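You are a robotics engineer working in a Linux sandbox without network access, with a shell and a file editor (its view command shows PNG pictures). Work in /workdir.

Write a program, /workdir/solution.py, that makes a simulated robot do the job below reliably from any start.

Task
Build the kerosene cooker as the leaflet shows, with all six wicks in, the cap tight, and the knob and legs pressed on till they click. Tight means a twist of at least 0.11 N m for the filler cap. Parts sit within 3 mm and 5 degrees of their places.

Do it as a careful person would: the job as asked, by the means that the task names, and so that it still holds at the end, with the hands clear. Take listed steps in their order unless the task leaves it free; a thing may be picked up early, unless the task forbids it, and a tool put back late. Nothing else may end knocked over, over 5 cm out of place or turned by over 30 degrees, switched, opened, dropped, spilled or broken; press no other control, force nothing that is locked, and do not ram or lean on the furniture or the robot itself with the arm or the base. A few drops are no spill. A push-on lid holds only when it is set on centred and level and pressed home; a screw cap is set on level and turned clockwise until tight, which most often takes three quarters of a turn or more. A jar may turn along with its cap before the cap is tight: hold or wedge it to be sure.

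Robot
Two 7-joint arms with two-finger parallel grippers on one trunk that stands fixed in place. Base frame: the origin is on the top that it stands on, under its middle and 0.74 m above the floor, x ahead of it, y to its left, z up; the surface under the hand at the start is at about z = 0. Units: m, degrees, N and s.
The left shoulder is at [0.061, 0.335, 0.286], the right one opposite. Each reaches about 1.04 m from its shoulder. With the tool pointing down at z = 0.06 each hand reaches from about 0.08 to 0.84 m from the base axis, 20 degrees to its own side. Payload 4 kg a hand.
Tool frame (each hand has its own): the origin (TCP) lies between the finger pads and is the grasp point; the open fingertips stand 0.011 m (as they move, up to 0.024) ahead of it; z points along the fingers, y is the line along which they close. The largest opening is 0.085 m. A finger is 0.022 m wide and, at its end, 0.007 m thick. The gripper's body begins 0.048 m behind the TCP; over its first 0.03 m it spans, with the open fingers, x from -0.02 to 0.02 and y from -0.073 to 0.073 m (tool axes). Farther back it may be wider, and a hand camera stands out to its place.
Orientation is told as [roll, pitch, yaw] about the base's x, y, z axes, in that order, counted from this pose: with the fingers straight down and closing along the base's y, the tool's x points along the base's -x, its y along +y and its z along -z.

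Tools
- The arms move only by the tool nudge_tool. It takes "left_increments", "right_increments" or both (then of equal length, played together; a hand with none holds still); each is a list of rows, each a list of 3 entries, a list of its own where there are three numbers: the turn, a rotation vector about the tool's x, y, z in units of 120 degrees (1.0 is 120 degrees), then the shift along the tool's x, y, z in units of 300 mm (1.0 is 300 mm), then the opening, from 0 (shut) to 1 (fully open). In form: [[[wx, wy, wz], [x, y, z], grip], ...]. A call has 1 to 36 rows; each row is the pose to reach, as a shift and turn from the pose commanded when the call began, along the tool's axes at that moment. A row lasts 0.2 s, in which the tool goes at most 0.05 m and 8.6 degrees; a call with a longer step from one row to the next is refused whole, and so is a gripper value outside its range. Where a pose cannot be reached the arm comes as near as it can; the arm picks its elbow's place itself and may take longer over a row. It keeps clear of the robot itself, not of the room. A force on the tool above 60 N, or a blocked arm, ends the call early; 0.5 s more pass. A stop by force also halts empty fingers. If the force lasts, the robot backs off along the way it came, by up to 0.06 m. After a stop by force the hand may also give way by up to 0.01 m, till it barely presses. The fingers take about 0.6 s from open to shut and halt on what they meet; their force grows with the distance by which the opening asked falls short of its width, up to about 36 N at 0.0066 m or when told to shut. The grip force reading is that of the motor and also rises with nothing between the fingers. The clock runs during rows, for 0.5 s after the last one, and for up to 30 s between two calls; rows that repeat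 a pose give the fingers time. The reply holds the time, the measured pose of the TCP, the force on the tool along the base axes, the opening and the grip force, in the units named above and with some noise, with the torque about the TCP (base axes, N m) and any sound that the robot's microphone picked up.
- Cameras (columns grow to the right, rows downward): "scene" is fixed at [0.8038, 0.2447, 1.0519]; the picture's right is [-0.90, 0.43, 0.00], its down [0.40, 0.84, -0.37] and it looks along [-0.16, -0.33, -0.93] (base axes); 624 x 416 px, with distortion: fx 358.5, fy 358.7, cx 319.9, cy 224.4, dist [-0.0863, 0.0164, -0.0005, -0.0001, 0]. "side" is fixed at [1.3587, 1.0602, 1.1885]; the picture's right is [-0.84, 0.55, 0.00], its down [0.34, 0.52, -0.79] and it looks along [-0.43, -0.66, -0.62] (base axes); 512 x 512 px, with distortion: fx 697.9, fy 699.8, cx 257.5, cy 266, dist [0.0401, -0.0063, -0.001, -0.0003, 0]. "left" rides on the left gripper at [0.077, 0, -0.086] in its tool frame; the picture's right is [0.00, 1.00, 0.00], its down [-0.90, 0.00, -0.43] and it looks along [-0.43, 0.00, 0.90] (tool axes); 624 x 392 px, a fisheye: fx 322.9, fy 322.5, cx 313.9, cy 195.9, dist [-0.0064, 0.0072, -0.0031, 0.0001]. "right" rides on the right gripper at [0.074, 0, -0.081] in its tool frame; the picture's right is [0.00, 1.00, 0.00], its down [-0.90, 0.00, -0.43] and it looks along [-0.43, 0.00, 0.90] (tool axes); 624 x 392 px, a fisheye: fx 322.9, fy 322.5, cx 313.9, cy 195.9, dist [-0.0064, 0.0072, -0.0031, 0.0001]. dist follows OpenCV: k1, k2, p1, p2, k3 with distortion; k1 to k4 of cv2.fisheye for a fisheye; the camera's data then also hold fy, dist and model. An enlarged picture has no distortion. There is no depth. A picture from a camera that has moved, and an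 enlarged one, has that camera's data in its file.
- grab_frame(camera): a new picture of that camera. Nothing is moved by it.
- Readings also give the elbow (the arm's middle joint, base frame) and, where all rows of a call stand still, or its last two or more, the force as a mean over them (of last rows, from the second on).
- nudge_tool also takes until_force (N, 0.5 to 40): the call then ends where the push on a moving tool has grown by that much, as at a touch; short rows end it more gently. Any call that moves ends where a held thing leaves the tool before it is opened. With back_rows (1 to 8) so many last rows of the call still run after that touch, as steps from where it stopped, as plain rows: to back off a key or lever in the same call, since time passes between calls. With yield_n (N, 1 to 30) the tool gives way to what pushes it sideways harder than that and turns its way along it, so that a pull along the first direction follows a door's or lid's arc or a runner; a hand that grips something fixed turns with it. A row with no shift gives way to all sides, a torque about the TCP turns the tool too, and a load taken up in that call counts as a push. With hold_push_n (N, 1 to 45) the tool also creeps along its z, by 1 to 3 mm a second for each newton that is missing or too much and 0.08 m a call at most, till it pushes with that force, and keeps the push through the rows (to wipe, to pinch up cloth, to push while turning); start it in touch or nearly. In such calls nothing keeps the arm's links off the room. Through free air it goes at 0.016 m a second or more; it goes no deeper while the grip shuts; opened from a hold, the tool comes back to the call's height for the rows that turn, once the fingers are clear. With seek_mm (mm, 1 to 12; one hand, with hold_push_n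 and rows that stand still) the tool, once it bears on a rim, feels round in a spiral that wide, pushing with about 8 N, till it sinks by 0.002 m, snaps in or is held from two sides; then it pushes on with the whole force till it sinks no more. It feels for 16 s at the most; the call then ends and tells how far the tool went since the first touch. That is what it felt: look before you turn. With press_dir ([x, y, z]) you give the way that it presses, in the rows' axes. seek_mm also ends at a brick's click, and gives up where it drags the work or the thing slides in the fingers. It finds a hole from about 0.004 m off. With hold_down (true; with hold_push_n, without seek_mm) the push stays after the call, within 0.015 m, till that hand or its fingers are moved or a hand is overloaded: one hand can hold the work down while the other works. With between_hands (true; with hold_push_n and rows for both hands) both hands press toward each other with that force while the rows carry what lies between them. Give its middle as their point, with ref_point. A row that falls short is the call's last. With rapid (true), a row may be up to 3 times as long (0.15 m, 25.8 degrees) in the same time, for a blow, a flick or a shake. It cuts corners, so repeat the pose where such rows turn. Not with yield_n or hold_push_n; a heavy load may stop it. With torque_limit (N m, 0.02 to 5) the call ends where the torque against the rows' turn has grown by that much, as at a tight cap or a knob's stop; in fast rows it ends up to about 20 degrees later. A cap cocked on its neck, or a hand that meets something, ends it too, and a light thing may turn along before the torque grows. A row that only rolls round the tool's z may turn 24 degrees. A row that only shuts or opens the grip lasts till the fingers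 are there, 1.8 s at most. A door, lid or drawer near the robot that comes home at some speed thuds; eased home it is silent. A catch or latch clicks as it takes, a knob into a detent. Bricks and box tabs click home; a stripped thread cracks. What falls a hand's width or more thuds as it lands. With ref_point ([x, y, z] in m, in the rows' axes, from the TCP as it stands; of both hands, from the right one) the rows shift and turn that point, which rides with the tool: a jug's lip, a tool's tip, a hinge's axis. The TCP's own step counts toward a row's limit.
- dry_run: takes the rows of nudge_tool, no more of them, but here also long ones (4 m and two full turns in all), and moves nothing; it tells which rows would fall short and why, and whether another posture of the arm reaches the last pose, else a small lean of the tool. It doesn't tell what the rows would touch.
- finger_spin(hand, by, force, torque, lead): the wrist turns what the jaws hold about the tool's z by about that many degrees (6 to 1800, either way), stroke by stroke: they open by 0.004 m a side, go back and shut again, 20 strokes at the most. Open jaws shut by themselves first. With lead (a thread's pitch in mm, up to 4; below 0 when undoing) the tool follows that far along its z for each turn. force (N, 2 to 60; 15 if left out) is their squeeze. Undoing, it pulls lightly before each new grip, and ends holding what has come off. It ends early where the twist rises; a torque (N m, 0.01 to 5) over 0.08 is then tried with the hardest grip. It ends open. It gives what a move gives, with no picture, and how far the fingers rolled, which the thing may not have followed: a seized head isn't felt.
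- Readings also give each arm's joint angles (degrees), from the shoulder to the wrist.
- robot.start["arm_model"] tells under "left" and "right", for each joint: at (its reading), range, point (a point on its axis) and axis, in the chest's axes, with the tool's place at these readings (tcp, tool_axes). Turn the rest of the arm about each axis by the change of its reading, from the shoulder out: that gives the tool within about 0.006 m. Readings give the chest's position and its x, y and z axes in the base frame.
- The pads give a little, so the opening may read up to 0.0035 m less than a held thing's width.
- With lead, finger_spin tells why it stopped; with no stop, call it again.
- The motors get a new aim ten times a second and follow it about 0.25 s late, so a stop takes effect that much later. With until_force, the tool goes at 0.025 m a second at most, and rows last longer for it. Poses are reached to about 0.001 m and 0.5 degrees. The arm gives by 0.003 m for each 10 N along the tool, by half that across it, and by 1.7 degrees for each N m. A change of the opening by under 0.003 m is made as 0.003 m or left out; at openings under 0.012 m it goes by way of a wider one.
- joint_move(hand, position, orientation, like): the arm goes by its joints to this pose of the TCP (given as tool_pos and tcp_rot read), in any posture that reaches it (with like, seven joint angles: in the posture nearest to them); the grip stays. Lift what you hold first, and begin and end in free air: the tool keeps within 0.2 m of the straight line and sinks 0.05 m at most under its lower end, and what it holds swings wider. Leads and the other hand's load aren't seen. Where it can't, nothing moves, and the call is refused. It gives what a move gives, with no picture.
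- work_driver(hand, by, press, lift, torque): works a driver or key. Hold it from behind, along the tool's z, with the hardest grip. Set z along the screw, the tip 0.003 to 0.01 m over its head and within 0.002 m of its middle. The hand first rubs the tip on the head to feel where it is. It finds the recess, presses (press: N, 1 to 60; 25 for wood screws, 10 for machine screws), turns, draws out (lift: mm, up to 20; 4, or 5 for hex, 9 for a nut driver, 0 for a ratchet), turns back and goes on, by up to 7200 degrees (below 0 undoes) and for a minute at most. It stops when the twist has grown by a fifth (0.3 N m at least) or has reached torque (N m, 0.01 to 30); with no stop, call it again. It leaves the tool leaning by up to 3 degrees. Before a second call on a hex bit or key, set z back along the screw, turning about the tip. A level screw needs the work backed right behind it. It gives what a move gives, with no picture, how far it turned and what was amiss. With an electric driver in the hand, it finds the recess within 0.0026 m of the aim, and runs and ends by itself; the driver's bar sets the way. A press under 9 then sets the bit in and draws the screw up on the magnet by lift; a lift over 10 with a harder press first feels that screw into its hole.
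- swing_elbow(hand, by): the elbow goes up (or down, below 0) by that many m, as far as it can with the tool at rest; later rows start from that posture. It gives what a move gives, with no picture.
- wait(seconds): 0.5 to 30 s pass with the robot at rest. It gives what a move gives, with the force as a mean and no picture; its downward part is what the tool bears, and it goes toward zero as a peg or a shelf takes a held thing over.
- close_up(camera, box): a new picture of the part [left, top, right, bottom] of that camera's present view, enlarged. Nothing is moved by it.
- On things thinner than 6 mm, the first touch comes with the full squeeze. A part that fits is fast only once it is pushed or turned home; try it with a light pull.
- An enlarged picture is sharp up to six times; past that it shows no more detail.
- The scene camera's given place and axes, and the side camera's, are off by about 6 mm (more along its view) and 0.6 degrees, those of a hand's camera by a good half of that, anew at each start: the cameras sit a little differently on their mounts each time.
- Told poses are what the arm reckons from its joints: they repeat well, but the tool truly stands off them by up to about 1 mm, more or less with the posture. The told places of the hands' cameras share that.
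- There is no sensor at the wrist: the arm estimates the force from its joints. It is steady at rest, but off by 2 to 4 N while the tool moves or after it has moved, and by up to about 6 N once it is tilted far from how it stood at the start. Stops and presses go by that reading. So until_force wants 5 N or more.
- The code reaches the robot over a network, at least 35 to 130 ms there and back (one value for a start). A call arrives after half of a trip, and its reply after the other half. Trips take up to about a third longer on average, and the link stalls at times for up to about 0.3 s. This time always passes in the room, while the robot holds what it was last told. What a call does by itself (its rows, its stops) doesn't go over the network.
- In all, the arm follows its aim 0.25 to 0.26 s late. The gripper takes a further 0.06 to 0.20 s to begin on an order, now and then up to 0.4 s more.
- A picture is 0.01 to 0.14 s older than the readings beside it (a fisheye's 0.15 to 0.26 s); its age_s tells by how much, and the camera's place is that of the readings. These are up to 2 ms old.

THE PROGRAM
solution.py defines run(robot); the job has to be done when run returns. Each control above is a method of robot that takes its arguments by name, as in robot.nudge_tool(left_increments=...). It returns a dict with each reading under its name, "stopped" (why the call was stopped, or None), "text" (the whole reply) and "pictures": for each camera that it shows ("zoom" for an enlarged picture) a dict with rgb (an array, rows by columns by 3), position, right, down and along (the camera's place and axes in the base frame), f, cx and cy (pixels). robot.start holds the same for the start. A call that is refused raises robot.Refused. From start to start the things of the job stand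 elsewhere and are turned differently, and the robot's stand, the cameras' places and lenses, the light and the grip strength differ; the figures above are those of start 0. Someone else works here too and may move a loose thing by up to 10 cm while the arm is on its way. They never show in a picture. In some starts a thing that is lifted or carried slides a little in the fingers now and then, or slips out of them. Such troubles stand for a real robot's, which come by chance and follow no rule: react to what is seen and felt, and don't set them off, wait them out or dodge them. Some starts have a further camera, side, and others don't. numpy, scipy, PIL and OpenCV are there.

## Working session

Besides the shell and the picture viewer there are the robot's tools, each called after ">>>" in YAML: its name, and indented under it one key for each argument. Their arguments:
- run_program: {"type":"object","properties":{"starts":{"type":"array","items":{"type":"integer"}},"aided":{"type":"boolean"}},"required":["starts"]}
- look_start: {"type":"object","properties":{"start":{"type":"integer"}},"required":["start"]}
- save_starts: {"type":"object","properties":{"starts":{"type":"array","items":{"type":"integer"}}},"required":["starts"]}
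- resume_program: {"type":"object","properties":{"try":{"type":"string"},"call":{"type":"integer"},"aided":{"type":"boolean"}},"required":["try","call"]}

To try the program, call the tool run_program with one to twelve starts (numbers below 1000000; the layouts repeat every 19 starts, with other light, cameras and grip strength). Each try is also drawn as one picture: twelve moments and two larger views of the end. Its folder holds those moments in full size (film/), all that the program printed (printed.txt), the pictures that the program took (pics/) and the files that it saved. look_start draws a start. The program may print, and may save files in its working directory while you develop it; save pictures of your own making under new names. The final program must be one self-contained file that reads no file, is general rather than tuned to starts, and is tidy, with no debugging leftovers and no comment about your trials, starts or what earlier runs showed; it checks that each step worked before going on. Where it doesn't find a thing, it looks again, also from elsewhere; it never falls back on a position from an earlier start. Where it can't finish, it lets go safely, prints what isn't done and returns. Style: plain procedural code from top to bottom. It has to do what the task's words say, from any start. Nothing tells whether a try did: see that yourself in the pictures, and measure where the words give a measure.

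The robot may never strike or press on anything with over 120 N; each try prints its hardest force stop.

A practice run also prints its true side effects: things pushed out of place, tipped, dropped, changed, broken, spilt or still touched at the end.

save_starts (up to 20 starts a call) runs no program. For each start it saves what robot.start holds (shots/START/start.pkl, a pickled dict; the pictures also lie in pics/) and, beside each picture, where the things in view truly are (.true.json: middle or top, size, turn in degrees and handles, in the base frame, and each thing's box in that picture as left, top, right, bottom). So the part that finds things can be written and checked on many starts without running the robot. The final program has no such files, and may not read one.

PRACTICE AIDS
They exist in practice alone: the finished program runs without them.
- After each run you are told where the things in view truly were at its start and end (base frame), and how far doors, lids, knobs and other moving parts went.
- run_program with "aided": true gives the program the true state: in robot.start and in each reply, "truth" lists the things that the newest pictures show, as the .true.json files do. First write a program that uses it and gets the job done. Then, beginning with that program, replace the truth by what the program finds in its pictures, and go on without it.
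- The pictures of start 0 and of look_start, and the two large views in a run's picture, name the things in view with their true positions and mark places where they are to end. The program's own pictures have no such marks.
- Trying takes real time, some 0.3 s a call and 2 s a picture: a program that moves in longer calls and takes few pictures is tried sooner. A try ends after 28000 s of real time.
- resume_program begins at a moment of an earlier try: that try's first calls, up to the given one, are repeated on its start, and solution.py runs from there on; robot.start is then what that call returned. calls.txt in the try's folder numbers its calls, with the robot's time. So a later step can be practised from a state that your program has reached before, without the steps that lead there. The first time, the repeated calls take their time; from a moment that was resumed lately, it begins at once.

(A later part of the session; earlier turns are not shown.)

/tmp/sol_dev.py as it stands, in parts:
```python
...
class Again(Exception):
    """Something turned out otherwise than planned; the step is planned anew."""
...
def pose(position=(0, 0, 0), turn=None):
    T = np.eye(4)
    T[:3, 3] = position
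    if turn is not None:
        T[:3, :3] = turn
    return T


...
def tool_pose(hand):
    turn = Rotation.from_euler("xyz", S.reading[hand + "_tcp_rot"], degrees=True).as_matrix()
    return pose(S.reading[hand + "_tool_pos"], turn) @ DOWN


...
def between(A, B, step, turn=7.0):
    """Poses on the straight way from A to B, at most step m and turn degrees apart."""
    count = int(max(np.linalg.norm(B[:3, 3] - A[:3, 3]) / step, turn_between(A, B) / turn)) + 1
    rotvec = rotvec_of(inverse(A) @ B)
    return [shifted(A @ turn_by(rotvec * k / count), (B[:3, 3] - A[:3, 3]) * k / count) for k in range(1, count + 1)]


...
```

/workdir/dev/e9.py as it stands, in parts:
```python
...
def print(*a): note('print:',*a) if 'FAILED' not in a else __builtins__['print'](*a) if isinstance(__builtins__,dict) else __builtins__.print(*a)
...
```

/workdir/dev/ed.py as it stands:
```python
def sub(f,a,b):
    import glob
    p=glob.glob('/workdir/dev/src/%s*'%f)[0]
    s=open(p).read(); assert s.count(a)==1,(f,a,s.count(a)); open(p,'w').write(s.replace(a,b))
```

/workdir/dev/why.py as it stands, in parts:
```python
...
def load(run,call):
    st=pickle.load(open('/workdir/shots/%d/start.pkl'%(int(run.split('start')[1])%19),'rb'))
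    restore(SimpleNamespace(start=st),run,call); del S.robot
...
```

>>> run_program:
  starts: [19,20,21,22,23,24,25,26,27,28]

```text
start 19: the program ran to its end; ended at 1240 s after 531 calls; force stops 0; side effects: none; picture: runs/025_start19/film.png
truly, at the start (base frame, m): cooker tank middle [0.609, -0.059, 0.044], turned -110.0 degrees; wick middle [0.664, 0.151, 0.029], turned 86.0 degrees; wick middle [0.667, 0.191, 0.029], turned 86.0 degrees; wick middle [0.67, 0.231, 0.029], turned 86.0 degrees; wick middle [0.673, 0.271, 0.029], turned 86.0 degrees; wick middle [0.676, 0.311, 0.029], turned 86.0 degrees; wick middle [0.678, 0.351, 0.029], turned 86.0 degrees; small flame sleeve middle [0.668, -0.494, 0.042], turned 123.0 degrees; wide flame sleeve middle [0.556, -0.289, 0.047], turned 89.0 degrees; heat shield middle [0.548, -0.475, 0.059], turned 78.0 degrees; flame spreader middle [0.672, -0.368, 0.022], turned 89.0 degrees; pan ring middle [0.487, 0.218, 0.023], turned 174.0 degrees; filler cap middle [0.673, -0.254, 0.018], turned -152.0 degrees; wick knob middle [0.593, 0.34, 0.018], turned -119.0 degrees; cooker leg middle [0.448, -0.438, 0.07], turned 89.0 degrees; cooker leg middle [0.449, -0.368, 0.07], turned 89.0 degrees
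truly, at the end (base frame, m): cooker tank middle [0.607, -0.059, 0.044], turned -111.0 degrees; wick middle [0.574, -0.065, 0.087], turned -28.0 degrees; wick middle [0.595, -0.091, 0.087], turned 33.0 degrees; wick middle [0.628, -0.086, 0.087], turned 81.0 degrees; wick middle [0.64, -0.054, 0.087], turned 50.0 degrees; wick middle [0.62, -0.028, 0.087], turned 64.0 degrees; wick middle [0.586, -0.032, 0.087], turned 65.0 degrees; small flame sleeve middle [0.607, -0.059, 0.1], turned 150.0 degrees; wide flame sleeve middle [0.608, -0.058, 0.099], turned 123.0 degrees; heat shield middle [0.606, -0.058, 0.105], turned 132.0 degrees; flame spreader middle [0.607, -0.059, 0.138], turned 88.0 degrees; pan ring middle [0.601, -0.065, 0.177], turned 129.0 degrees; filler cap middle [0.529, -0.029, 0.066], turned -139.0 degrees; wick knob middle [0.62, -0.143, 0.07], turned -177.0 degrees; cooker leg middle [0.541, -0.113, 0.116], turned -69.0 degrees; cooker leg middle [0.686, -0.089, 0.116], turned 68.0 degrees

start 20: the program ran to its end; ended at 1819 s after 639 calls; force stops 0; side effects: none; picture: runs/025_start20/film.png
truly, at the start (base frame, m): cooker tank middle [0.54, 0.027, 0.044], turned 139.0 degrees; wick middle [0.458, 0.263, 0.029], turned 144.0 degrees; wick middle [0.426, 0.286, 0.029], turned 144.0 degrees; wick middle [0.393, 0.31, 0.029], turned 144.0 degrees; wick middle [0.361, 0.333, 0.029], turned 144.0 degrees; wick middle [0.328, 0.356, 0.029], turned 144.0 degrees; wick middle [0.296, 0.38, 0.029], turned 144.0 degrees; small flame sleeve middle [0.865, -0.166, 0.042], turned 29.0 degrees; wide flame sleeve middle [0.625, -0.159, 0.047], turned 112.0 degrees; heat shield middle [0.8, -0.294, 0.059], turned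 123.0 degrees; flame spreader middle [0.819, -0.088, 0.02], turned 8.0 degrees; pan ring middle [0.303, 0.185, 0.023], turned 144.0 degrees; filler cap middle [0.684, -0.047, 0.018], turned 51.0 degrees; wick knob middle [0.119, 0.182, 0.018], turned -124.0 degrees; cooker leg middle [0.68, -0.338, 0.07], turned 135.0 degrees; cooker leg middle [0.631, -0.289, 0.07], turned 135.0 degrees
truly, at the end (base frame, m): cooker tank middle [0.537, 0.027, 0.044], turned 140.0 degrees; wick middle [0.543, 0.061, 0.087], turned 103.0 degrees; wick middle [0.512, 0.006, 0.085], turned 22.0 degrees; wick middle [0.472, 0.02, 0.059], turned -166.0 degrees; wick middle [0.531, -0.007, 0.087], turned 106.0 degrees; wick middle [0.563, 0.005, 0.087], turned 90.0 degrees; wick middle [0.569, 0.039, 0.087], turned 89.0 degrees; small flame sleeve middle [0.537, 0.027, 0.1], turned 80.0 degrees; wide flame sleeve middle [0.536, 0.026, 0.099], turned 174.0 degrees; heat shield middle [0.537, 0.025, 0.106], turned -170.0 degrees; flame spreader middle [0.536, 0.027, 0.138], turned 33.0 degrees; pan ring middle [0.455, 0.098, 0.075], turned 101.0 degrees; filler cap middle [0.591, 0.091, 0.066], turned 164.0 degrees; wick knob middle [0.453, 0.042, 0.07], turned -177.0 degrees; cooker leg middle [0.508, 0.107, 0.116], turned -145.0 degrees; cooker leg middle [0.482, -0.038, 0.116], turned 140.0 degrees
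FAILED wick 3 there is no way to grip the wick 3
FAILED ring the ring is nowhere to be seen

start 21: the program did not end by itself; ended at 12169 s after 9542 calls; force stops 0; side effects: wick leg0 is still touched; picture: runs/025_start21/film.png
truly, at the start (base frame, m): cooker tank middle [0.506, -0.003, 0.044], turned 93.0 degrees; wick middle [0.663, 0.175, 0.029], turned 91.0 degrees; wick middle [0.662, 0.215, 0.029], turned 91.0 degrees; wick middle [0.661, 0.255, 0.029], turned 91.0 degrees; wick middle [0.66, 0.295, 0.029], turned 91.0 degrees; wick middle [0.659, 0.335, 0.029], turned 91.0 degrees; wick middle [0.658, 0.375, 0.029], turned 91.0 degrees; small flame sleeve middle [0.699, -0.454, 0.038], turned -45.0 degrees; wide flame sleeve middle [0.557, -0.189, 0.047], turned 83.0 degrees; heat shield middle [0.534, -0.397, 0.059], turned -89.0 degrees; flame spreader middle [0.65, -0.359, 0.022], turned 64.0 degrees; pan ring middle [0.507, 0.251, 0.023], turned 91.0 degrees; filler cap middle [0.399, -0.262, 0.014], turned -132.0 degrees; wick knob middle [0.474, 0.435, 0.011], turned 0.0 degrees; cooker leg middle [0.438, -0.377, 0.07], turned 89.0 degrees; cooker leg middle [0.439, -0.307, 0.07], turned 89.0 degrees
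truly, at the end (base frame, m): cooker tank middle [0.489, 0.036, 0.044], turned 93.0 degrees; wick middle [0.519, 0.02, 0.087], turned 59.0 degrees; wick middle [0.512, 0.029, 0.071], turned 158.0 degrees; wick middle [0.46, 0.017, 0.087], turned 52.0 degrees; wick middle [0.46, 0.051, 0.087], turned 55.0 degrees; wick middle [0.488, 0.069, 0.087], turned 60.0 degrees; wick middle [0.518, 0.054, 0.087], turned 49.0 degrees; small flame sleeve middle [0.551, 0.016, 0.083], turned 42.0 degrees; wide flame sleeve middle [0.558, -0.19, 0.047], turned 72.0 degrees; heat shield middle [0.519, -0.356, 0.059], turned -85.0 degrees; flame spreader middle [0.65, -0.359, 0.022], turned 64.0 degrees; pan ring middle [0.507, 0.26, 0.023], turned 90.0 degrees; filler cap middle [0.626, 0.003, 0.013], turned 162.0 degrees; wick knob middle [0.443, 0.108, 0.07], turned -166.0 degrees; cooker leg middle [1.14, -0.431, 0.196], turned 91.0 degrees; cooker leg middle [0.44, -0.306, 0.07], turned 88.0 degrees
FAILED cap there is no way to grip the cap
FAILED wick 5 there is no way to grip the wick 5
FAILED small sleeve the small sleeve is nowhere to be seen
FAILED wide sleeve the wide sleeve could not be fitted
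FAILED shield there is no way to grip the shield
FAILED leg 1 there is no way to grip the leg 1
FAILED leg 2 the leg 2 could not be fitted

start 22: the program ran to its end; ended at 1127 s after 462 calls; force stops 0; side effects: none; picture: runs/025_start22/film.png
truly, at the start (base frame, m): cooker tank middle [0.528, -0.078, 0.044], turned 92.0 degrees; wick middle [0.695, 0.144, 0.029], turned 87.0 degrees; wick middle [0.697, 0.184, 0.029], turned 87.0 degrees; wick middle [0.699, 0.224, 0.029], turned 87.0 degrees; wick middle [0.701, 0.264, 0.029], turned 87.0 degrees; wick middle [0.703, 0.304, 0.029], turned 87.0 degrees; wick middle [0.705, 0.344, 0.029], turned 87.0 degrees; small flame sleeve middle [0.66, -0.417, 0.042], turned 12.0 degrees; wide flame sleeve middle [0.552, -0.268, 0.047], turned 90.0 degrees; heat shield middle [0.546, -0.416, 0.059], turned 90.0 degrees; flame spreader middle [0.701, -0.332, 0.022], turned -77.0 degrees; pan ring middle [0.565, 0.197, 0.023], turned 113.0 degrees; filler cap middle [0.7, -0.263, 0.018], turned -111.0 degrees; wick knob middle [0.669, 0.368, 0.018], turned -150.0 degrees; cooker leg middle [0.446, -0.419, 0.07], turned 90.0 degrees; cooker leg middle [0.446, -0.349, 0.07], turned 90.0 degrees
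truly, at the end (base frame, m): cooker tank middle [0.526, -0.08, 0.044], turned 91.0 degrees; wick middle [0.555, -0.063, 0.087], turned 80.0 degrees; wick middle [0.525, -0.046, 0.087], turned 44.0 degrees; wick middle [0.496, -0.063, 0.087], turned 43.0 degrees; wick middle [0.497, -0.097, 0.087], turned 73.0 degrees; wick middle [0.526, -0.115, 0.087], turned 81.0 degrees; wick middle [0.556, -0.097, 0.087], turned 59.0 degrees; small flame sleeve middle [0.525, -0.079, 0.1], turned 76.0 degrees; wide flame sleeve middle [0.525, -0.081, 0.099], turned 123.0 degrees; heat shield middle [0.525, -0.08, 0.105], turned 159.0 degrees; flame spreader middle [0.525, -0.08, 0.138], turned -38.0 degrees; pan ring middle [0.517, -0.081, 0.177], turned 92.0 degrees; filler cap middle [0.61, -0.078, 0.066], turned -70.0 degrees; wick knob middle [0.481, -0.007, 0.07], turned -148.0 degrees; cooker leg middle [0.566, -0.005, 0.116], turned 137.0 degrees; cooker leg middle [0.441, -0.082, 0.116], turned 167.0 degrees

start 23: the program ran to its end; ended at 1477 s after 528 calls; force stops 0; side effects: none; picture: runs/025_start23/film.png
truly, at the start (base frame, m): cooker tank middle [0.521, -0.001, 0.044], turned -88.0 degrees; wick middle [0.66, 0.193, 0.029], turned 95.0 degrees; wick middle [0.657, 0.233, 0.029], turned 95.0 degrees; wick middle [0.654, 0.273, 0.029], turned 95.0 degrees; wick middle [0.651, 0.313, 0.029], turned 95.0 degrees; wick middle [0.648, 0.353, 0.029], turned 95.0 degrees; wick middle [0.644, 0.393, 0.029], turned 95.0 degrees; small flame sleeve middle [0.593, -0.454, 0.039], turned -111.0 degrees; wide flame sleeve middle [0.572, -0.189, 0.047], turned 160.0 degrees; heat shield middle [0.477, -0.422, 0.059], turned -173.0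 degrees; flame spreader middle [0.641, -0.3, 0.022], turned 8.0 degrees; pan ring middle [0.477, 0.399, 0.023], turned -46.0 degrees; filler cap middle [0.669, -0.218, 0.014], turned 155.0 degrees; wick knob middle [0.642, 0.161, 0.018], turned 17.0 degrees; cooker leg middle [0.392, -0.37, 0.07], turned 90.0 degrees; cooker leg middle [0.392, -0.3, 0.07], turned 90.0 degrees
truly, at the end (base frame, m): cooker tank middle [0.452, -0.029, 0.044], turned -91.0 degrees; wick middle [0.423, -0.012, 0.087], turned 64.0 degrees; wick middle [0.453, 0.005, 0.087], turned 50.0 degrees; wick middle [0.482, -0.012, 0.087], turned 64.0 degrees; wick middle [0.481, -0.046, 0.087], turned 29.0 degrees; wick middle [0.451, -0.063, 0.087], turned 79.0 degrees; wick middle [0.423, -0.046, 0.087], turned 80.0 degrees; small flame sleeve middle [0.451, -0.028, 0.1], turned -75.0 degrees; wide flame sleeve middle [0.453, -0.029, 0.099], turned 168.0 degrees; heat shield middle [0.451, -0.028, 0.105], turned 177.0 degrees; flame spreader middle [0.556, -0.115, 0.014], turned 124.0 degrees; pan ring middle [0.477, 0.399, 0.023], turned -46.0 degrees; filler cap middle [0.368, -0.028, 0.066], turned 118.0 degrees; wick knob middle [0.494, -0.103, 0.07], turned -33.0 degrees; cooker leg middle [0.41, 0.045, 0.116], turned -166.0 degrees; cooker leg middle [0.537, -0.03, 0.116], turned 59.0 degrees
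FAILED spreader the spreader could not be fitted
FAILED leg 1 there is no way to grip the leg 1

start 24: the program ran to its end; ended at 908 s after 369 calls; force stops 0; side effects: none; picture: runs/025_start24/film.png
truly, at the start (base frame, m): cooker tank middle [0.528, -0.06, 0.044], turned 92.0 degrees; wick middle [0.67, 0.161, 0.029], turned 92.0 degrees; wick middle [0.669, 0.201, 0.029], turned 92.0 degrees; wick middle [0.668, 0.241, 0.029], turned 92.0 degrees; wick middle [0.667, 0.281, 0.029], turned 92.0 degrees; wick middle [0.665, 0.321, 0.029], turned 92.0 degrees; wick middle [0.664, 0.361, 0.029], turned 92.0 degrees; small flame sleeve middle [0.456, -0.217, 0.042], turned 108.0 degrees; wide flame sleeve middle [0.547, -0.274, 0.047], turned 88.0 degrees; heat shield middle [0.572, -0.473, 0.059], turned 107.0 degrees; flame spreader middle [0.717, -0.344, 0.019], turned -3.0 degrees; pan ring middle [0.503, 0.202, 0.023], turned 14.0 degrees; filler cap middle [0.692, -0.259, 0.018], turned 124.0 degrees; wick knob middle [0.457, 0.368, 0.018], turned 135.0 degrees; cooker leg middle [0.436, -0.42, 0.07], turned 88.0 degrees; cooker leg middle [0.438, -0.351, 0.07], turned 88.0 degrees
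truly, at the end (base frame, m): cooker tank middle [0.528, -0.06, 0.044], turned 92.0 degrees; wick middle [0.559, -0.075, 0.087], turned 79.0 degrees; wick middle [0.529, -0.095, 0.087], turned 70.0 degrees; wick middle [0.499, -0.078, 0.087], turned 79.0 degrees; wick middle [0.498, -0.045, 0.087], turned 81.0 degrees; wick middle [0.527, -0.026, 0.087], turned 79.0 degrees; wick middle [0.557, -0.041, 0.087], turned 93.0 degrees; small flame sleeve middle [0.527, -0.06, 0.1], turned 114.0 degrees; wide flame sleeve middle [0.528, -0.06, 0.099], turned 88.0 degrees; heat shield middle [0.528, -0.06, 0.105], turned -174.0 degrees; flame spreader middle [0.528, -0.06, 0.138], turned 1.0 degrees; pan ring middle [0.532, -0.052, 0.177], turned -28.0 degrees; filler cap middle [0.612, -0.057, 0.066], turned 113.0 degrees; wick knob middle [0.483, 0.012, 0.07], turned 67.0 degrees; cooker leg middle [0.573, -0.132, 0.116], turned 60.0 degrees; cooker leg middle [0.443, -0.062, 0.116], turned 165.0 degrees

start 25: the program ran to its end; ended at 1463 s after 515 calls; force stops 0; side effects: none; picture: runs/025_start25/film.png
truly, at the start (base frame, m): cooker tank middle [0.512, 0.012, 0.044], turned 92.0 degrees; wick middle [0.625, 0.18, 0.029], turned 90.0 degrees; wick middle [0.625, 0.22, 0.029], turned 90.0 degrees; wick middle [0.625, 0.26, 0.029], turned 90.0 degrees; wick middle [0.625, 0.3, 0.029], turned 90.0 degrees; wick middle [0.625, 0.34, 0.029], turned 90.0 degrees; wick middle [0.625, 0.38, 0.029], turned 90.0 degrees; small flame sleeve middle [0.666, -0.388, 0.042], turned 107.0 degrees; wide flame sleeve middle [0.479, -0.193, 0.047], turned -9.0 degrees; heat shield middle [0.504, -0.364, 0.059], turned 91.0 degrees; flame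 spreader middle [0.64, -0.297, 0.022], turned 77.0 degrees; pan ring middle [0.413, 0.363, 0.023], turned -79.0 degrees; filler cap middle [0.604, -0.41, 0.018], turned 70.0 degrees; wick knob middle [0.537, 0.444, 0.012], turned 4.0 degrees; cooker leg middle [0.404, -0.369, 0.07], turned 91.0 degrees; cooker leg middle [0.402, -0.299, 0.07], turned 91.0 degrees
truly, at the end (base frame, m): cooker tank middle [0.523, 0.055, 0.044], turned 92.0 degrees; wick middle [0.552, 0.073, 0.087], turned 77.0 degrees; wick middle [0.522, 0.088, 0.087], turned 79.0 degrees; wick middle [0.493, 0.071, 0.087], turned 77.0 degrees; wick middle [0.495, 0.037, 0.087], turned 77.0 degrees; wick middle [0.525, 0.021, 0.087], turned 77.0 degrees; wick middle [0.553, 0.039, 0.087], turned 92.0 degrees; small flame sleeve middle [0.524, 0.056, 0.1], turned 174.0 degrees; wide flame sleeve middle [0.523, 0.055, 0.099], turned -5.0 degrees; heat shield middle [0.523, 0.055, 0.105], turned 173.0 degrees; flame spreader middle [0.64, -0.297, 0.022], turned 77.0 degrees; pan ring middle [0.529, 0.048, 0.177], turned -149.0 degrees; filler cap middle [0.607, 0.058, 0.066], turned 97.0 degrees; wick knob middle [0.478, 0.127, 0.07], turned 60.0 degrees; cooker leg middle [0.563, 0.13, 0.116], turned 153.0 degrees; cooker leg middle [0.438, 0.052, 0.116], turned 117.0 degrees
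FAILED small sleeve the small sleeve is nowhere to be seen

start 26: the program ran to its end; ended at 1927 s after 613 calls; force stops 0; side effects: none; picture: runs/025_start26/film.png
truly, at the start (base frame, m): cooker tank middle [0.53, -0.06, 0.044], turned 90.0 degrees; wick middle [0.711, 0.146, 0.029], turned 92.0 degrees; wick middle [0.709, 0.186, 0.029], turned 92.0 degrees; wick middle [0.708, 0.226, 0.029], turned 92.0 degrees; wick middle [0.706, 0.266, 0.029], turned 92.0 degrees; wick middle [0.705, 0.306, 0.029], turned 92.0 degrees; wick middle [0.703, 0.346, 0.029], turned 92.0 degrees; small flame sleeve middle [0.695, -0.504, 0.037], turned 59.0 degrees; wide flame sleeve middle [0.567, -0.233, 0.047], turned -92.0 degrees; heat shield middle [0.514, -0.39, 0.059], turned -168.0 degrees; flame spreader middle [0.658, -0.346, 0.022], turned -98.0 degrees; pan ring middle [0.588, 0.175, 0.023], turned -101.0 degrees; filler cap middle [0.686, -0.235, 0.018], turned -149.0 degrees; wick knob middle [0.635, 0.35, 0.018], turned -168.0 degrees; cooker leg middle [0.425, -0.423, 0.07], turned 90.0 degrees; cooker leg middle [0.425, -0.353, 0.07], turned 90.0 degrees
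truly, at the end (base frame, m): cooker tank middle [0.53, -0.062, 0.044], turned 91.0 degrees; wick middle [0.541, 0.005, 0.059], turned 96.0 degrees; wick middle [0.529, -0.028, 0.087], turned 78.0 degrees; wick middle [0.5, -0.045, 0.087], turned 161.0 degrees; wick middle [0.501, -0.08, 0.087], turned 78.0 degrees; wick middle [0.53, -0.097, 0.087], turned 80.0 degrees; wick middle [0.559, -0.078, 0.087], turned 93.0 degrees; small flame sleeve middle [0.529, -0.062, 0.1], turned 111.0 degrees; wide flame sleeve middle [0.529, -0.064, 0.1], turned 121.0 degrees; heat shield middle [0.524, -0.073, 0.109], turned -161.0 degrees; flame spreader middle [0.53, -0.062, 0.138], turned -33.0 degrees; pan ring middle [0.567, 0.022, 0.092], turned -156.0 degrees; filler cap middle [0.614, -0.061, 0.066], turned -125.0 degrees; wick knob middle [0.486, 0.011, 0.07], turned 167.0 degrees; cooker leg middle [0.571, 0.012, 0.116], turned 136.0 degrees; cooker leg middle [0.445, -0.063, 0.116], turned -170.0 degrees
FAILED wick 1 the wick 1 could not be fitted
FAILED ring the ring is nowhere to be seen

start 27: the program ran to its end; ended at 1047 s after 451 calls; force stops 0; side effects: none; picture: runs/025_start27/film.png
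truly, at the start (base frame, m): cooker tank middle [0.537, 0.039, 0.044], turned 90.0 degrees; wick middle [0.676, 0.22, 0.029], turned 83.0 degrees; wick middle [0.681, 0.26, 0.029], turned 83.0 degrees; wick middle [0.686, 0.299, 0.029], turned 83.0 degrees; wick middle [0.691, 0.339, 0.029], turned 83.0 degrees; wick middle [0.695, 0.379, 0.029], turned 83.0 degrees; wick middle [0.7, 0.418, 0.029], turned 83.0 degrees; small flame sleeve middle [0.703, -0.351, 0.042], turned -104.0 degrees; wide flame sleeve middle [0.55, -0.217, 0.047], turned 91.0 degrees; heat shield middle [0.54, -0.379, 0.059], turned -167.0 degrees; flame spreader middle [0.704, -0.254, 0.022], turned 34.0 degrees; pan ring middle [0.538, 0.289, 0.023], turned 53.0 degrees; filler cap middle [0.71, -0.166, 0.018], turned -165.0 degrees; wick knob middle [0.458, 0.479, 0.018], turned -146.0 degrees; cooker leg middle [0.449, -0.345, 0.07], turned 91.0 degrees; cooker leg middle [0.448, -0.275, 0.07], turned 91.0 degrees
truly, at the end (base frame, m): cooker tank middle [0.534, 0.041, 0.044], turned 92.0 degrees; wick middle [0.563, 0.058, 0.087], turned 68.0 degrees; wick middle [0.532, 0.075, 0.087], turned 67.0 degrees; wick middle [0.505, 0.057, 0.087], turned 9.0 degrees; wick middle [0.506, 0.023, 0.087], turned 55.0 degrees; wick middle [0.535, 0.007, 0.087], turned 11.0 degrees; wick middle [0.564, 0.025, 0.087], turned 40.0 degrees; small flame sleeve middle [0.534, 0.041, 0.1], turned -73.0 degrees; wide flame sleeve middle [0.534, 0.041, 0.099], turned 101.0 degrees; heat shield middle [0.533, 0.041, 0.105], turned -141.0 degrees; flame spreader middle [0.534, 0.041, 0.138], turned 53.0 degrees; pan ring middle [0.526, 0.04, 0.177], turned 92.0 degrees; filler cap middle [0.618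, 0.043, 0.066], turned 177.0 degrees; wick knob middle [0.489, 0.113, 0.07], turned -162.0 degrees; cooker leg middle [0.574, 0.116, 0.116], turned 47.0 degrees; cooker leg middle [0.449, 0.039, 0.116], turned 153.0 degrees

start 28: the program ran to its end; ended at 1215 s after 484 calls; force stops 0; side effects: none; picture: runs/025_start28/film.png
truly, at the start (base frame, m): cooker tank middle [0.476, -0.005, 0.044], turned 98.0 degrees; wick middle [0.619, 0.194, 0.029], turned 83.0 degrees; wick middle [0.623, 0.234, 0.029], turned 83.0 degrees; wick middle [0.628, 0.274, 0.029], turned 83.0 degrees; wick middle [0.633, 0.314, 0.029], turned 83.0 degrees; wick middle [0.637, 0.353, 0.029], turned 83.0 degrees; wick middle [0.642, 0.393, 0.029], turned 83.0 degrees; small flame sleeve middle [0.632, -0.427, 0.042], turned -148.0 degrees; wide flame sleeve middle [0.502, -0.241, 0.047], turned 94.0 degrees; heat shield middle [0.506, -0.389, 0.059], turned 94.0 degrees; flame spreader middle [0.624, -0.261, 0.022], turned -140.0 degrees; pan ring middle [0.401, 0.392, 0.023], turned -146.0 degrees; filler cap middle [0.406, -0.133, 0.009], turned 151.0 degrees; wick knob middle [0.602, 0.428, 0.018], turned -138.0 degrees; cooker leg middle [0.406, -0.397, 0.07], turned 94.0 degrees; cooker leg middle [0.402, -0.327, 0.07], turned 94.0 degrees
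truly, at the end (base frame, m): cooker tank middle [0.475, -0.002, 0.044], turned 99.0 degrees; wick middle [0.502, 0.02, 0.087], turned 48.0 degrees; wick middle [0.47, 0.032, 0.087], turned 47.0 degrees; wick middle [0.443, 0.009, 0.087], turned 43.0 degrees; wick middle [0.45, -0.023, 0.087], turned 48.0 degrees; wick middle [0.48, -0.035, 0.087], turned -2.0 degrees; wick middle [0.507, -0.014, 0.087], turned 33.0 degrees; small flame sleeve middle [0.474, -0.002, 0.1], turned 178.0 degrees; wide flame sleeve middle [0.476, -0.001, 0.099], turned 97.0 degrees; heat shield middle [0.476, -0.003, 0.105], turned 112.0 degrees; flame spreader middle [0.475, -0.002, 0.138], turned -83.0 degrees; pan ring middle [0.467, -0.003, 0.177], turned 99.0 degrees; filler cap middle [0.558, 0.012, 0.066], turned 97.0 degrees; wick knob middle [0.421, 0.064, 0.07], turned -180.0 degrees; cooker leg middle [0.505, 0.078, 0.116], turned 72.0 degrees; cooker leg middle [0.391, -0.016, 0.116], turned 134.0 degrees
```

```bash
cd /workdir/runs; wc -l 025_start21/notes.txt; grep -n "FAILED" 025_start21/notes.txt | cut -c1-150; tail -8 025_start21/notes.txt | cut -c1-170; tail -5 025_start21/trace.txt | cut -c1-330; du -sh 025_start21; df -h /workdir | tail -1
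```

```text
586 025_start21/notes.txt
76:[125 t344 r745 v38] FAILED cap there is no way to grip the cap
141:[269 t844 r1953 v89] FAILED wick 5 there is no way to grip the wick 5
292:[608 t2243 r4859 v229] FAILED small sleeve the small sleeve is nowhere to be seen
479:[960 t2758 r6019 v333] FAILED wide sleeve the wide sleeve could not be fitted
510:[1123 t3011 r6635 v350] FAILED shield there is no way to grip the shield
512:[1127 t3023 r6666 v352] FAILED leg 1 there is no way to grip the leg 1
583:[1249 t3267 r7141 v372] FAILED leg 2 the leg 2 could not be fitted
[1243 t3257 r7119 v371] print: row 32 steps farther than a row can; nothing moved
[1243 t3257 r7119 v371] again: row 32 steps farther than a row can; nothing moved
[1245 t3258 r7123 v372] load 0.816 [0.5 0.4 0.1] 0.392 loose 0.816 [ 0.6  0.4 -0. ] 0.389
[1247 t3264 r7135 v372] lowered [0.2 0.7 0. ] False [-1.4, -0.7, 7.2] 
[1249 t3267 r7141 v372] FAILED leg 2 the leg 2 could not be fitted
[1249 t3267 r7141 v372] take leg 3 right lean 15 True cost 2.473
[1251 t3271 r7148 v373] look leg 3 0.839 [436.4 -376.5 9.0] tilt 0.2 hd -43 yaw 165.0 [-0.8 -0.6 -0. ]
[1254 t3277 r7157 v373] gripped 11.6 31.1 [-0.3 -0.7  0.7]
9526 t12163.7 nudge_tool right n36 {} p[1096.4 -428.   211.7] rot[-5.5, 82.3, 170.1] F[0.8, 1.7, 2.5] M[-0.21, 0.36, -0.08] w11.6 g30 j7 15 sw 21 ['right hand out of reach, approached as far as the arm can: row 1 (row 1: joint 4 at its end (1 is at the shoulder); short by 0.04 m and 1.0 degrees)', 'stops so far: 3']
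9527 t12164.8 nudge_tool right n36 {} p[1096.4 -428.   211.7] rot[-5.5, 82.3, 170.1] F[0.9, 1.7, 2.4] M[-0.21, 0.35, -0.07] w11.6 g31 j7 15 sw 21 ['right hand out of reach, approached as far as the arm can: row 1 (row 1: joint 4 at its end (1 is at the shoulder); short by 0.04 m and 1.0 degrees)', 'stops so far: 3']
9528 t12165.9 nudge_tool right n36 {} p[1096.4 -428.   211.7] rot[-5.5, 82.3, 170.1] F[0.9, 1.6, 2.5] M[-0.21, 0.37, -0.07] w11.6 g31 j7 15 sw 21 ['right hand out of reach, approached as far as the arm can: row 1 (row 1: joint 4 at its end (1 is at the shoulder); short by 0.04 m and 1.0 degrees)', 'stops so far: 3']
9529 t12167.0 nudge_tool right n36 {} p[1096.4 -428.   211.7] rot[-5.5, 82.3, 170.1] F[0.9, 1.7, 2.5] M[-0.21, 0.35, -0.07] w11.6 g31 j7 15 sw 21 ['right hand out of reach, approached as far as the arm can: row 1 (row 1: joint 4 at its end (1 is at the shoulder); short by 0.04 m and 1.0 degrees)', 'stops so far: 3']
9530 t12168.0 nudge_tool right n36 {} p[1096.4 -428.   211.7] rot[-5.5, 82.3, 170.1] F[0.9, 1.5, 2.3] M[-0.2, 0.34, -0.05] w11.6 g31 j7 15 sw 21 ['right hand out of reach, approached as far as the arm can: row 1 (row 1: joint 4 at its end (1 is at the shoulder); short by 0.04 m and 1.0 degrees)', 'stops so far: 3']
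693M	025_start21
/dev/vda        252G   16G   66G  20% /
```

```bash
cd /workdir/runs; sed -n '/^125[3-9] /p;/^126[0-2] /p' 025_start21/trace.txt | cut -c1-400; echo; sed -n '/^124[0-4] /p' 025_start21/trace.txt | cut -c1-260; sed -n '513,524p' 025_start21/notes.txt | cut -c1-170; grep -c "steps farther" 02[0-5]_*/notes.txt | grep -v ":0"; grep -c "out of reach" 02[1-5]_*/trace.txt | grep -v ":0"
```

```text
1253 t3275.3 nudge_tool right n13 {'until_force': 10} p[ 430.7 -376.   114.9] rot[-0.1, 14.7, 165.3] F[-2.1, -2.5, 3.7] M[0.2, -0.21, 0.17] w24.4 g0 j7 -31 sw 4 ['stops so far: 3']
1254 t3276.9 nudge_tool right n4 {} p[ 430.7 -375.9  116. ] rot[-0.1, 14.7, 165.3] F[0.3, -1.8, 2.1] M[0.07, 0.05, 0.05] w11.6 g31 j7 -30 sw 4 ['stops so far: 3']
1255 t3278.2 nudge_tool right n4 {} p[ 430.4 -375.9  145.1] rot[-0.1, 14.7, 165.2] F[-0.1, 1.0, -0.2] M[-0.34, 0.02, -0.14] w11.6 g31 j7 -26 sw 5 ['stops so far: 3']
1256 t3289.2 nudge_tool right n36 {} p[1036.5 -455.1  126.6] rot[-6.0, 53.7, 165.6] F[-0.7, -0.2, 2.2] M[-0.18, 0.19, 0.14] w11.6 g31 j7 -4 sw 15 ['right hand out of reach, approached as far as the arm can: row 28 (row 28: joint 4 at its end (1 is at the shoulder); short by 0.024 m and 0.0 degrees)', 'stops so far: 3']
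1257 t3290.3 nudge_tool right n36 {} p[1036.5 -455.1  126.8] rot[-6.0, 53.7, 165.6] F[-0.5, -0.2, 2.0] M[-0.18, 0.18, 0.14] w11.6 g31 j7 -4 sw 15 ['right hand out of reach, approached as far as the arm can: row 1 (row 1: joint 4 at its end (1 is at the shoulder); short by 0.036 m and 0.0 degrees)', 'stops so far: 3']
1258 t3291.2 nudge_tool right n36 {} p[1037.3 -454.3  126.5] rot[-6.0, 53.8, 165.6] F[-0.4, -1.8, 2.1] M[-0.04, 0.22, 0.31] w11.6 g31 j7 -4 sw 15 ['right hand out of reach, approached as far as the arm can: row 1 (row 1: joint 4 at its end (1 is at the shoulder); short by 0.038 m and 0.0 degrees)', 'stops so far: 3']
1259 t3292.3 nudge_tool right n36 {} p[1037.3 -454.4  126.6] rot[-6.0, 53.8, 165.5] F[-0.4, -1.7, 2.2] M[-0.05, 0.23, 0.3] w11.6 g31 j7 -4 sw 15 ['right hand out of reach, approached as far as the arm can: row 1 (row 1: joint 4 at its end (1 is at the shoulder); short by 0.039 m and 0.0 degrees)', 'stops so far: 3']
1260 t3293.3 nudge_tool right n36 {} p[1038.1 -454.8  125.3] rot[-6.1, 54.0, 166.0] F[0.1, -1.0, 3.4] M[-0.13, 0.47, 0.25] w11.6 g30 j7 -3 sw 15 ['right hand out of reach, approached as far as the arm can: row 1 (row 1: joint 4 at its end (1 is at the shoulder); short by 0.039 m and 0.0 degrees)', 'stops so far: 3']
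1261 t3294.3 nudge_tool right n36 {} p[1038.  -454.8  126.7] rot[-6.0, 54.0, 166.0] F[0.3, -0.6, 3.5] M[-0.16, 0.47, 0.19] w11.6 g31 j7 -3 sw 15 ['right hand out of reach, approached as far as the arm can: row 1 (row 1: joint 4 at its end (1 is at the shoulder); short by 0.039 m and 0.0 degrees)', 'stops so far: 3']
1262 t3295.3 nudge_tool right n36 {} p[1038.9 -454.8  125.8] rot[-6.7, 54.3, 165.5] F[-2.6, -1.1, 2.8] M[-0.15, 0.12, 0.25] w11.6 g31 j7 -3 sw 16 ['right hand out of reach, approached as far as the arm can: row 1 (row 1: joint 4 at its end (1 is at the shoulder); short by 0.039 m and 0.0 degrees)', 'stops so far: 3']

1240 t3250.5 nudge_tool right n1 {} p[ 438.9 -299.9  159.3] rot[0.1, 15.1, 86.4] F[-0.2, -1.2, 3.4] M[0.18, -0.13, 0.05] w25.6 g0 j7 -120 sw -1 ['stops so far: 3']
1241 t3253.7 nudge_tool right n13 {'until_force': 10} p[ 440.  -299.9  114.9] rot[0.1, 15.0, 86.4] F[-1.4, -0.9, 3.6] M[0.16, -0.19, 0.09] w25.6 g0 j7 -123 sw -0 ['stops so far: 3']
1242 t3255.3 nudge_tool right n4 {} p[ 440.  -300.   115.3] rot[0.1, 15.0, 85.9] F[0.4, -2.0, 3.0] M[0.23, 0.07, -0.03] w12.0 g30 j7 -124 sw -0 ['stops so far: 3']
1243 t3256.7 nudge_tool right n4 {} p[ 439.9 -300.   145.8] rot[0.1, 15.0, 85.9] F[0.1, 0.0, 1.7] M[-0.15, -0.05, -0.17] w12.0 g31 j7 -122 sw -0 ['stops so far: 3']
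1244 t3258.3 nudge_tool right n3 {} p[ 439.5 -300.1  159.9] rot[0.1, 15.0, 85.9] F[0.3, -2.6, -0.4] M[0.11, -0.04, -0.14] w12.0 g31 j7 -121 sw -0 ['stops so far: 3']
[1127 t3023 r6667 v352] take leg 2 right lean -15 True cost 1.255
[1129 t3038 r6684 v353] look leg 2 0.781 [438.9 -306.8 9.0] tilt 0.1 hd -137 yaw -75.0 [-0.2 -0.9  0. ]
[1132 t3043 r6693 v353] gripped 12.0 30.7 [ 0.   0.  -0.2]
[1133 t3045 r6697 v353] print: row 31 steps farther than a row can; nothing moved
[1133 t3045 r6697 v353] again: row 31 steps farther than a row can; nothing moved
[1135 t3046 r6706 v354] load 0.779 [-0.6 -0.2 -0.1] 0.142 loose 0.779 [-0.6 -0.2 -0.1] 0.158
[1137 t3057 r6724 v354] lowered [ 0.6 -0.6  0.1] False [-0.2, -1.3, 1.6] 
[1139 t3060 r6729 v354] take leg 2 right lean -15 True cost 1.268
[1141 t3062 r6734 v355] look leg 2 0.872 [439.4 -307.6 9.0] tilt 0.1 hd -146 yaw -107.3 [ 0.5 -0.8 -0. ]
[1144 t3069 r6743 v355] gripped 12.0 30.7 [ 0.3 -0.4  0.6]
[1145 t3070 r6747 v355] print: row 32 steps farther than a row can; nothing moved
[1145 t3070 r6747 v355] again: row 32 steps farther than a row can; nothing moved
025_start21/notes.txt:22
021_start19/trace.txt:1
021_start20/trace.txt:2
021_start21/trace.txt:3
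021_start22/trace.txt:2
021_start23/trace.txt:2
021_start24/trace.txt:1
021_start25/trace.txt:1
021_start26/trace.txt:1
021_start27/trace.txt:1
021_start28/trace.txt:3
022_start29/trace.txt:4
022_start30/trace.txt:1
022_start31/trace.txt:2
022_start32/trace.txt:3
022_start33/trace.txt:2
022_start34/trace.txt:2
022_start35/trace.txt:3
022_start36/trace.txt:3
022_start38/trace.txt:1
022_start39/trace.txt:2
022_start40/trace.txt:1
024_start41/trace.txt:1
024_start42/trace.txt:3
024_start43/trace.txt:1
024_start44/trace.txt:3
024_start45/trace.txt:2
024_start46/trace.txt:1
024_start47/trace.txt:2
024_start48/trace.txt:3
024_start49/trace.txt:1
024_start50/trace.txt:2
024_start51/trace.txt:3
024_start52/trace.txt:2
025_start19/trace.txt:4
025_start20/trace.txt:3
025_start21/trace.txt:8386
025_start22/trace.txt:3
025_start23/trace.txt:6
025_start24/trace.txt:3
025_start25/trace.txt:3
025_start26/trace.txt:26
025_start27/trace.txt:1
025_start28/trace.txt:3
```

```bash
cd /workdir/runs; for r in 025_*; do echo "== $r"; grep -E "DROP|FAILED" $r/notes.txt | grep -v "print:" | sed -E 's/ t[0-9]+ r[0-9]+//; s/ tilt.*//' | tr '\n' ';' | cut -c1-900; echo; done
```

```text
== 025_start19
[78 v21] DROP wick 1 1 12 [654.6 127.9 41.1];[126 v34] DROP wick 2 3 15 [647.6 116.2 48.7];[157 v43] DROP wick 3 12 15 [629.4 -71.8 104.6];[233 v64] DROP small sleeve 3 21 [659.3 -427.1 49.4];[264 v73] DROP wide sleeve 3 13 [565.7 -246.5 93.8];[312 v88] DROP shield 4 19 [572.1 -362.9 25.8];[343 v97] DROP leg 1 3 24 [448.9 -438.5 117.1];

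== 025_start20
[59 v17] DROP cap 9 10 [595.3 90.4 85.4];[153 v42] DROP wick 2 5 14 [463.6 181.6 54.4];[184 v51] DROP wick 3 14 17 [505.0 15.9 109.3];[238 v74] FAILED wick 3 there is no way to grip the wick 3;[301 v91] DROP wide sleeve 1 13 [624.8 -158.2 62.2];[443 v135] DROP spreader 12 16 [550.1 21.1 156.8];[483 v148] DROP shield 7 19 [689.4 -152.1 86.0];[601 v181] DROP ring 11 17 [459.8 81.9 189.6];[639 v197] FAILED ring the ring is nowhere to be seen;

== 025_start21
[57 v18] DROP knob 9 17 [463.3 191.2 51.9];[102 v30] DROP cap 15 20 [567.4 -29.7 104.7];[125 v38] FAILED cap there is no way to grip the cap;[187 v55] DROP wick 5 13 16 [508.9 -35.3 111.6];[269 v89] FAILED wick 5 there is no way to grip the wick 5;[275 v90] DROP wick 6 4 13 [609.3 94.4 71.2];[608 v229] FAILED small sleeve the small sleeve is nowhere to be seen;[960 v333] FAILED wide sleeve the wide sleeve could not be fitted;[966 v334] DROP shield 9 22 [541.0 -261.5 143.8];[1123 v350] FAILED shield there is no way to grip the shield;[1127 v352] FAILED leg 1 there is no way to grip the leg 1;[1249 v372] FAILED leg 2 the leg 2 could not be fitted;

== 025_start22
[38 v13] DROP knob 18 20 [482.9 -6.4 90.9];[133 v35] DROP wick 1 11 13 [555.2 -58.9 105.0];[181 v48] DROP wick 3 13 18 [510.5 -43.9 122.4];[265 v71] DROP wick 6 5 22 [662.2 220.2 51.7];[324 v89] DROP wide sleeve 9 12 [527.6 -94.3 150.2];[344 v96] DROP spreader 3 17 [659.3 -271.1 27.9];[441 v121] DROP ring 16 17 [525.5 -79.4 193.9];

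== 025_start23
[82 v27] DROP cap 13 20 [579.4 76.1 49.2];[166 v50] DROP wick 3 2 20 [640.4 291.2 64.0];[245 v71] DROP small sleeve 5 24 [576.0 -399.0 126.2];[317 v91] DROP spreader 8 18 [544.6 -160.4 106.2];[428 v132] FAILED spreader the spreader could not be fitted;[436 v133] DROP shield 5 20 [476.0 -378.2 144.3];[468 v142] DROP leg 1 4 9 [401.5 -149.1 86.6];[493 v154] FAILED leg 1 there is no way to grip the leg 1;

== 025_start24
[58 v17] DROP cap 8 12 [621.9 -80.2 85.1];[164 v47] DROP wick 3 17 19 [497.9 -44.7 105.6];[198 v56] DROP wick 5 7 18 [607.2 71.2 81.8];

== 025_start25
[202 v59] DROP small sleeve 18 21 [512.2 11.6 113.7];[278 v93] FAILED small sleeve the small sleeve is nowhere to be seen;[303 v100] DROP shield 17 18 [522.9 56.4 154.1];[362 v115] DROP leg 2 4 25 [405.6 -276.6 138.5];[412 v132] DROP leg 3 8 19 [501.1 -101.3 88.4];[482 v152] DROP ring 7 17 [448.0 260.0 178.7];

== 025_start26
[78 v21] DROP wick 1 11 13 [557.1 -41.3 105.8];[232 v70] FAILED wick 1 the wick 1 could not be fitted;[252 v75] DROP wick 3 8 17 [586.7 68.9 78.5];[350 v104] DROP wide sleeve 7 12 [542.2 -123.6 148.8];[390 v118] DROP spreader 5 17 [615.6 -246.6 75.7];[427 v131] DROP shield 3 16 [517.2 -327.7 55.9];[485 v148] DROP leg 2 9 21 [435.1 -196.5 121.6];[569 v172] DROP ring 9 15 [555.3 44.6 191.3];[613 v190] FAILED ring the ring is nowhere to be seen;

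== 025_start27
[37 v13] DROP knob 3 17 [464.4 408.0 28.4];[124 v34] DROP wick 3 7 16 [586.3 165.8 80.8];[170 v47] DROP wick 5 2 20 [677.7 334.0 41.0];[231 v64] DROP wide sleeve 5 14 [542.8 -116.8 106.7];[267 v75] DROP spreader 10 18 [594.6 -66.8 146.6];[310 v88] DROP shield 3 20 [539.0 -377.4 115.0];[380 v105] DROP leg 3 6 16 [519.4 -107.0 103.5];

== 025_start28
[38 v13] DROP knob 7 18 [518.6 257.9 26.1];[133 v35] DROP wick 1 2 11 [587.8 146.7 41.0];[178 v48] DROP wick 3 14 17 [443.1 9.5 109.0];[209 v57] DROP wick 5 11 20 [535.3 99.3 88.8];[256 v70] DROP small sleeve 18 23 [486.9 -34.0 122.0];[344 v96] DROP shield 18 19 [474.9 -1.6 167.5];[442 v121] DROP ring 13 20 [453.9 107.4 190.6];
```

```bash
cd /workdir/dev; python3 - <<'EOF'
import pickle,numpy as np,glob
for r in sorted(glob.glob('/workdir/runs/025_*'))+['/workdir/runs/024_start47']:
    out=[]; last=None
    with open(r+'/state.pkl','rb') as f:
        while True:
            try: n,d=pickle.load(f)
            except EOFError: break
            if n>1260: break
            if n%100==99 or 1:
                last=(n,d)
            if n%200==199:
                R=pickle.loads(d)['things']['tank'][1][:3,:3]; out.append('%d:%.0e'%(n,np.abs(R.T@R-np.eye(3)).max()))
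    R=pickle.loads(last[1])['things']['tank'][1][:3,:3]
    print(r[-11:],out,'end %d:%.0e'%(last[0],np.abs(R.T@R-np.eye(3)).max()))
EOF
cat > /tmp/p.py <<'EOF'
from ed import sub
sub('10','''    return pose(-T[:3, :3].T @ T[:3, 3], T[:3, :3].T)
''','''    return np.linalg.inv(T)
''')
sub('40','''    """Runs the tool through a list of poses, one for each row. Returns the last reply."""
    while True:
''','''    """Runs the tool through a list of poses, one for each row. Returns the last reply."""
    for _ in range(len(path) // 20 + 3):
''')
sub('40','''        path = between(tool_pose(hand), rest[0], 0.04) + rest[1:]
''','''        path = between(tool_pose(hand), rest[0], 0.04) + rest[1:]
    raise Again(f"the {hand} arm cannot follow its way")
''')
EOF
PYTHONPATH=. python3 /tmp/p.py; grep -n "while " src/*.py
```

```text
025_start19 ['199:9e-15', '399:5e-12'] end 530:3e-10
025_start20 ['199:1e-15', '399:2e-10', '599:6e-05'] end 638:6e-05
025_start21 ['199:9e-15', '399:1e-12', '599:1e-12', '799:3e-06', '999:2e+02', '1199:4e+04'] end 1260:4e+04
025_start22 ['199:5e-15', '399:5e-12'] end 461:2e-10
025_start23 ['199:2e-14', '399:2e-12'] end 527:1e-10
025_start24 ['199:5e-15'] end 368:5e-12
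025_start25 ['199:3e-14', '399:2e-12'] end 514:2e-10
025_start26 ['199:7e-16', '399:7e-13', '599:3e-09'] end 612:3e-09
025_start27 ['199:3e-14', '399:1e-10'] end 450:1e-09
025_start28 ['199:5e-15', '399:2e-12'] end 483:2e-10
024_start47 ['199:6e-15'] end 356:1e-11
src/40_arms.py:256:    while k < len(fine) - 1:
src/80_work.py:521:    while len(S.done) < len(STEPS):
```

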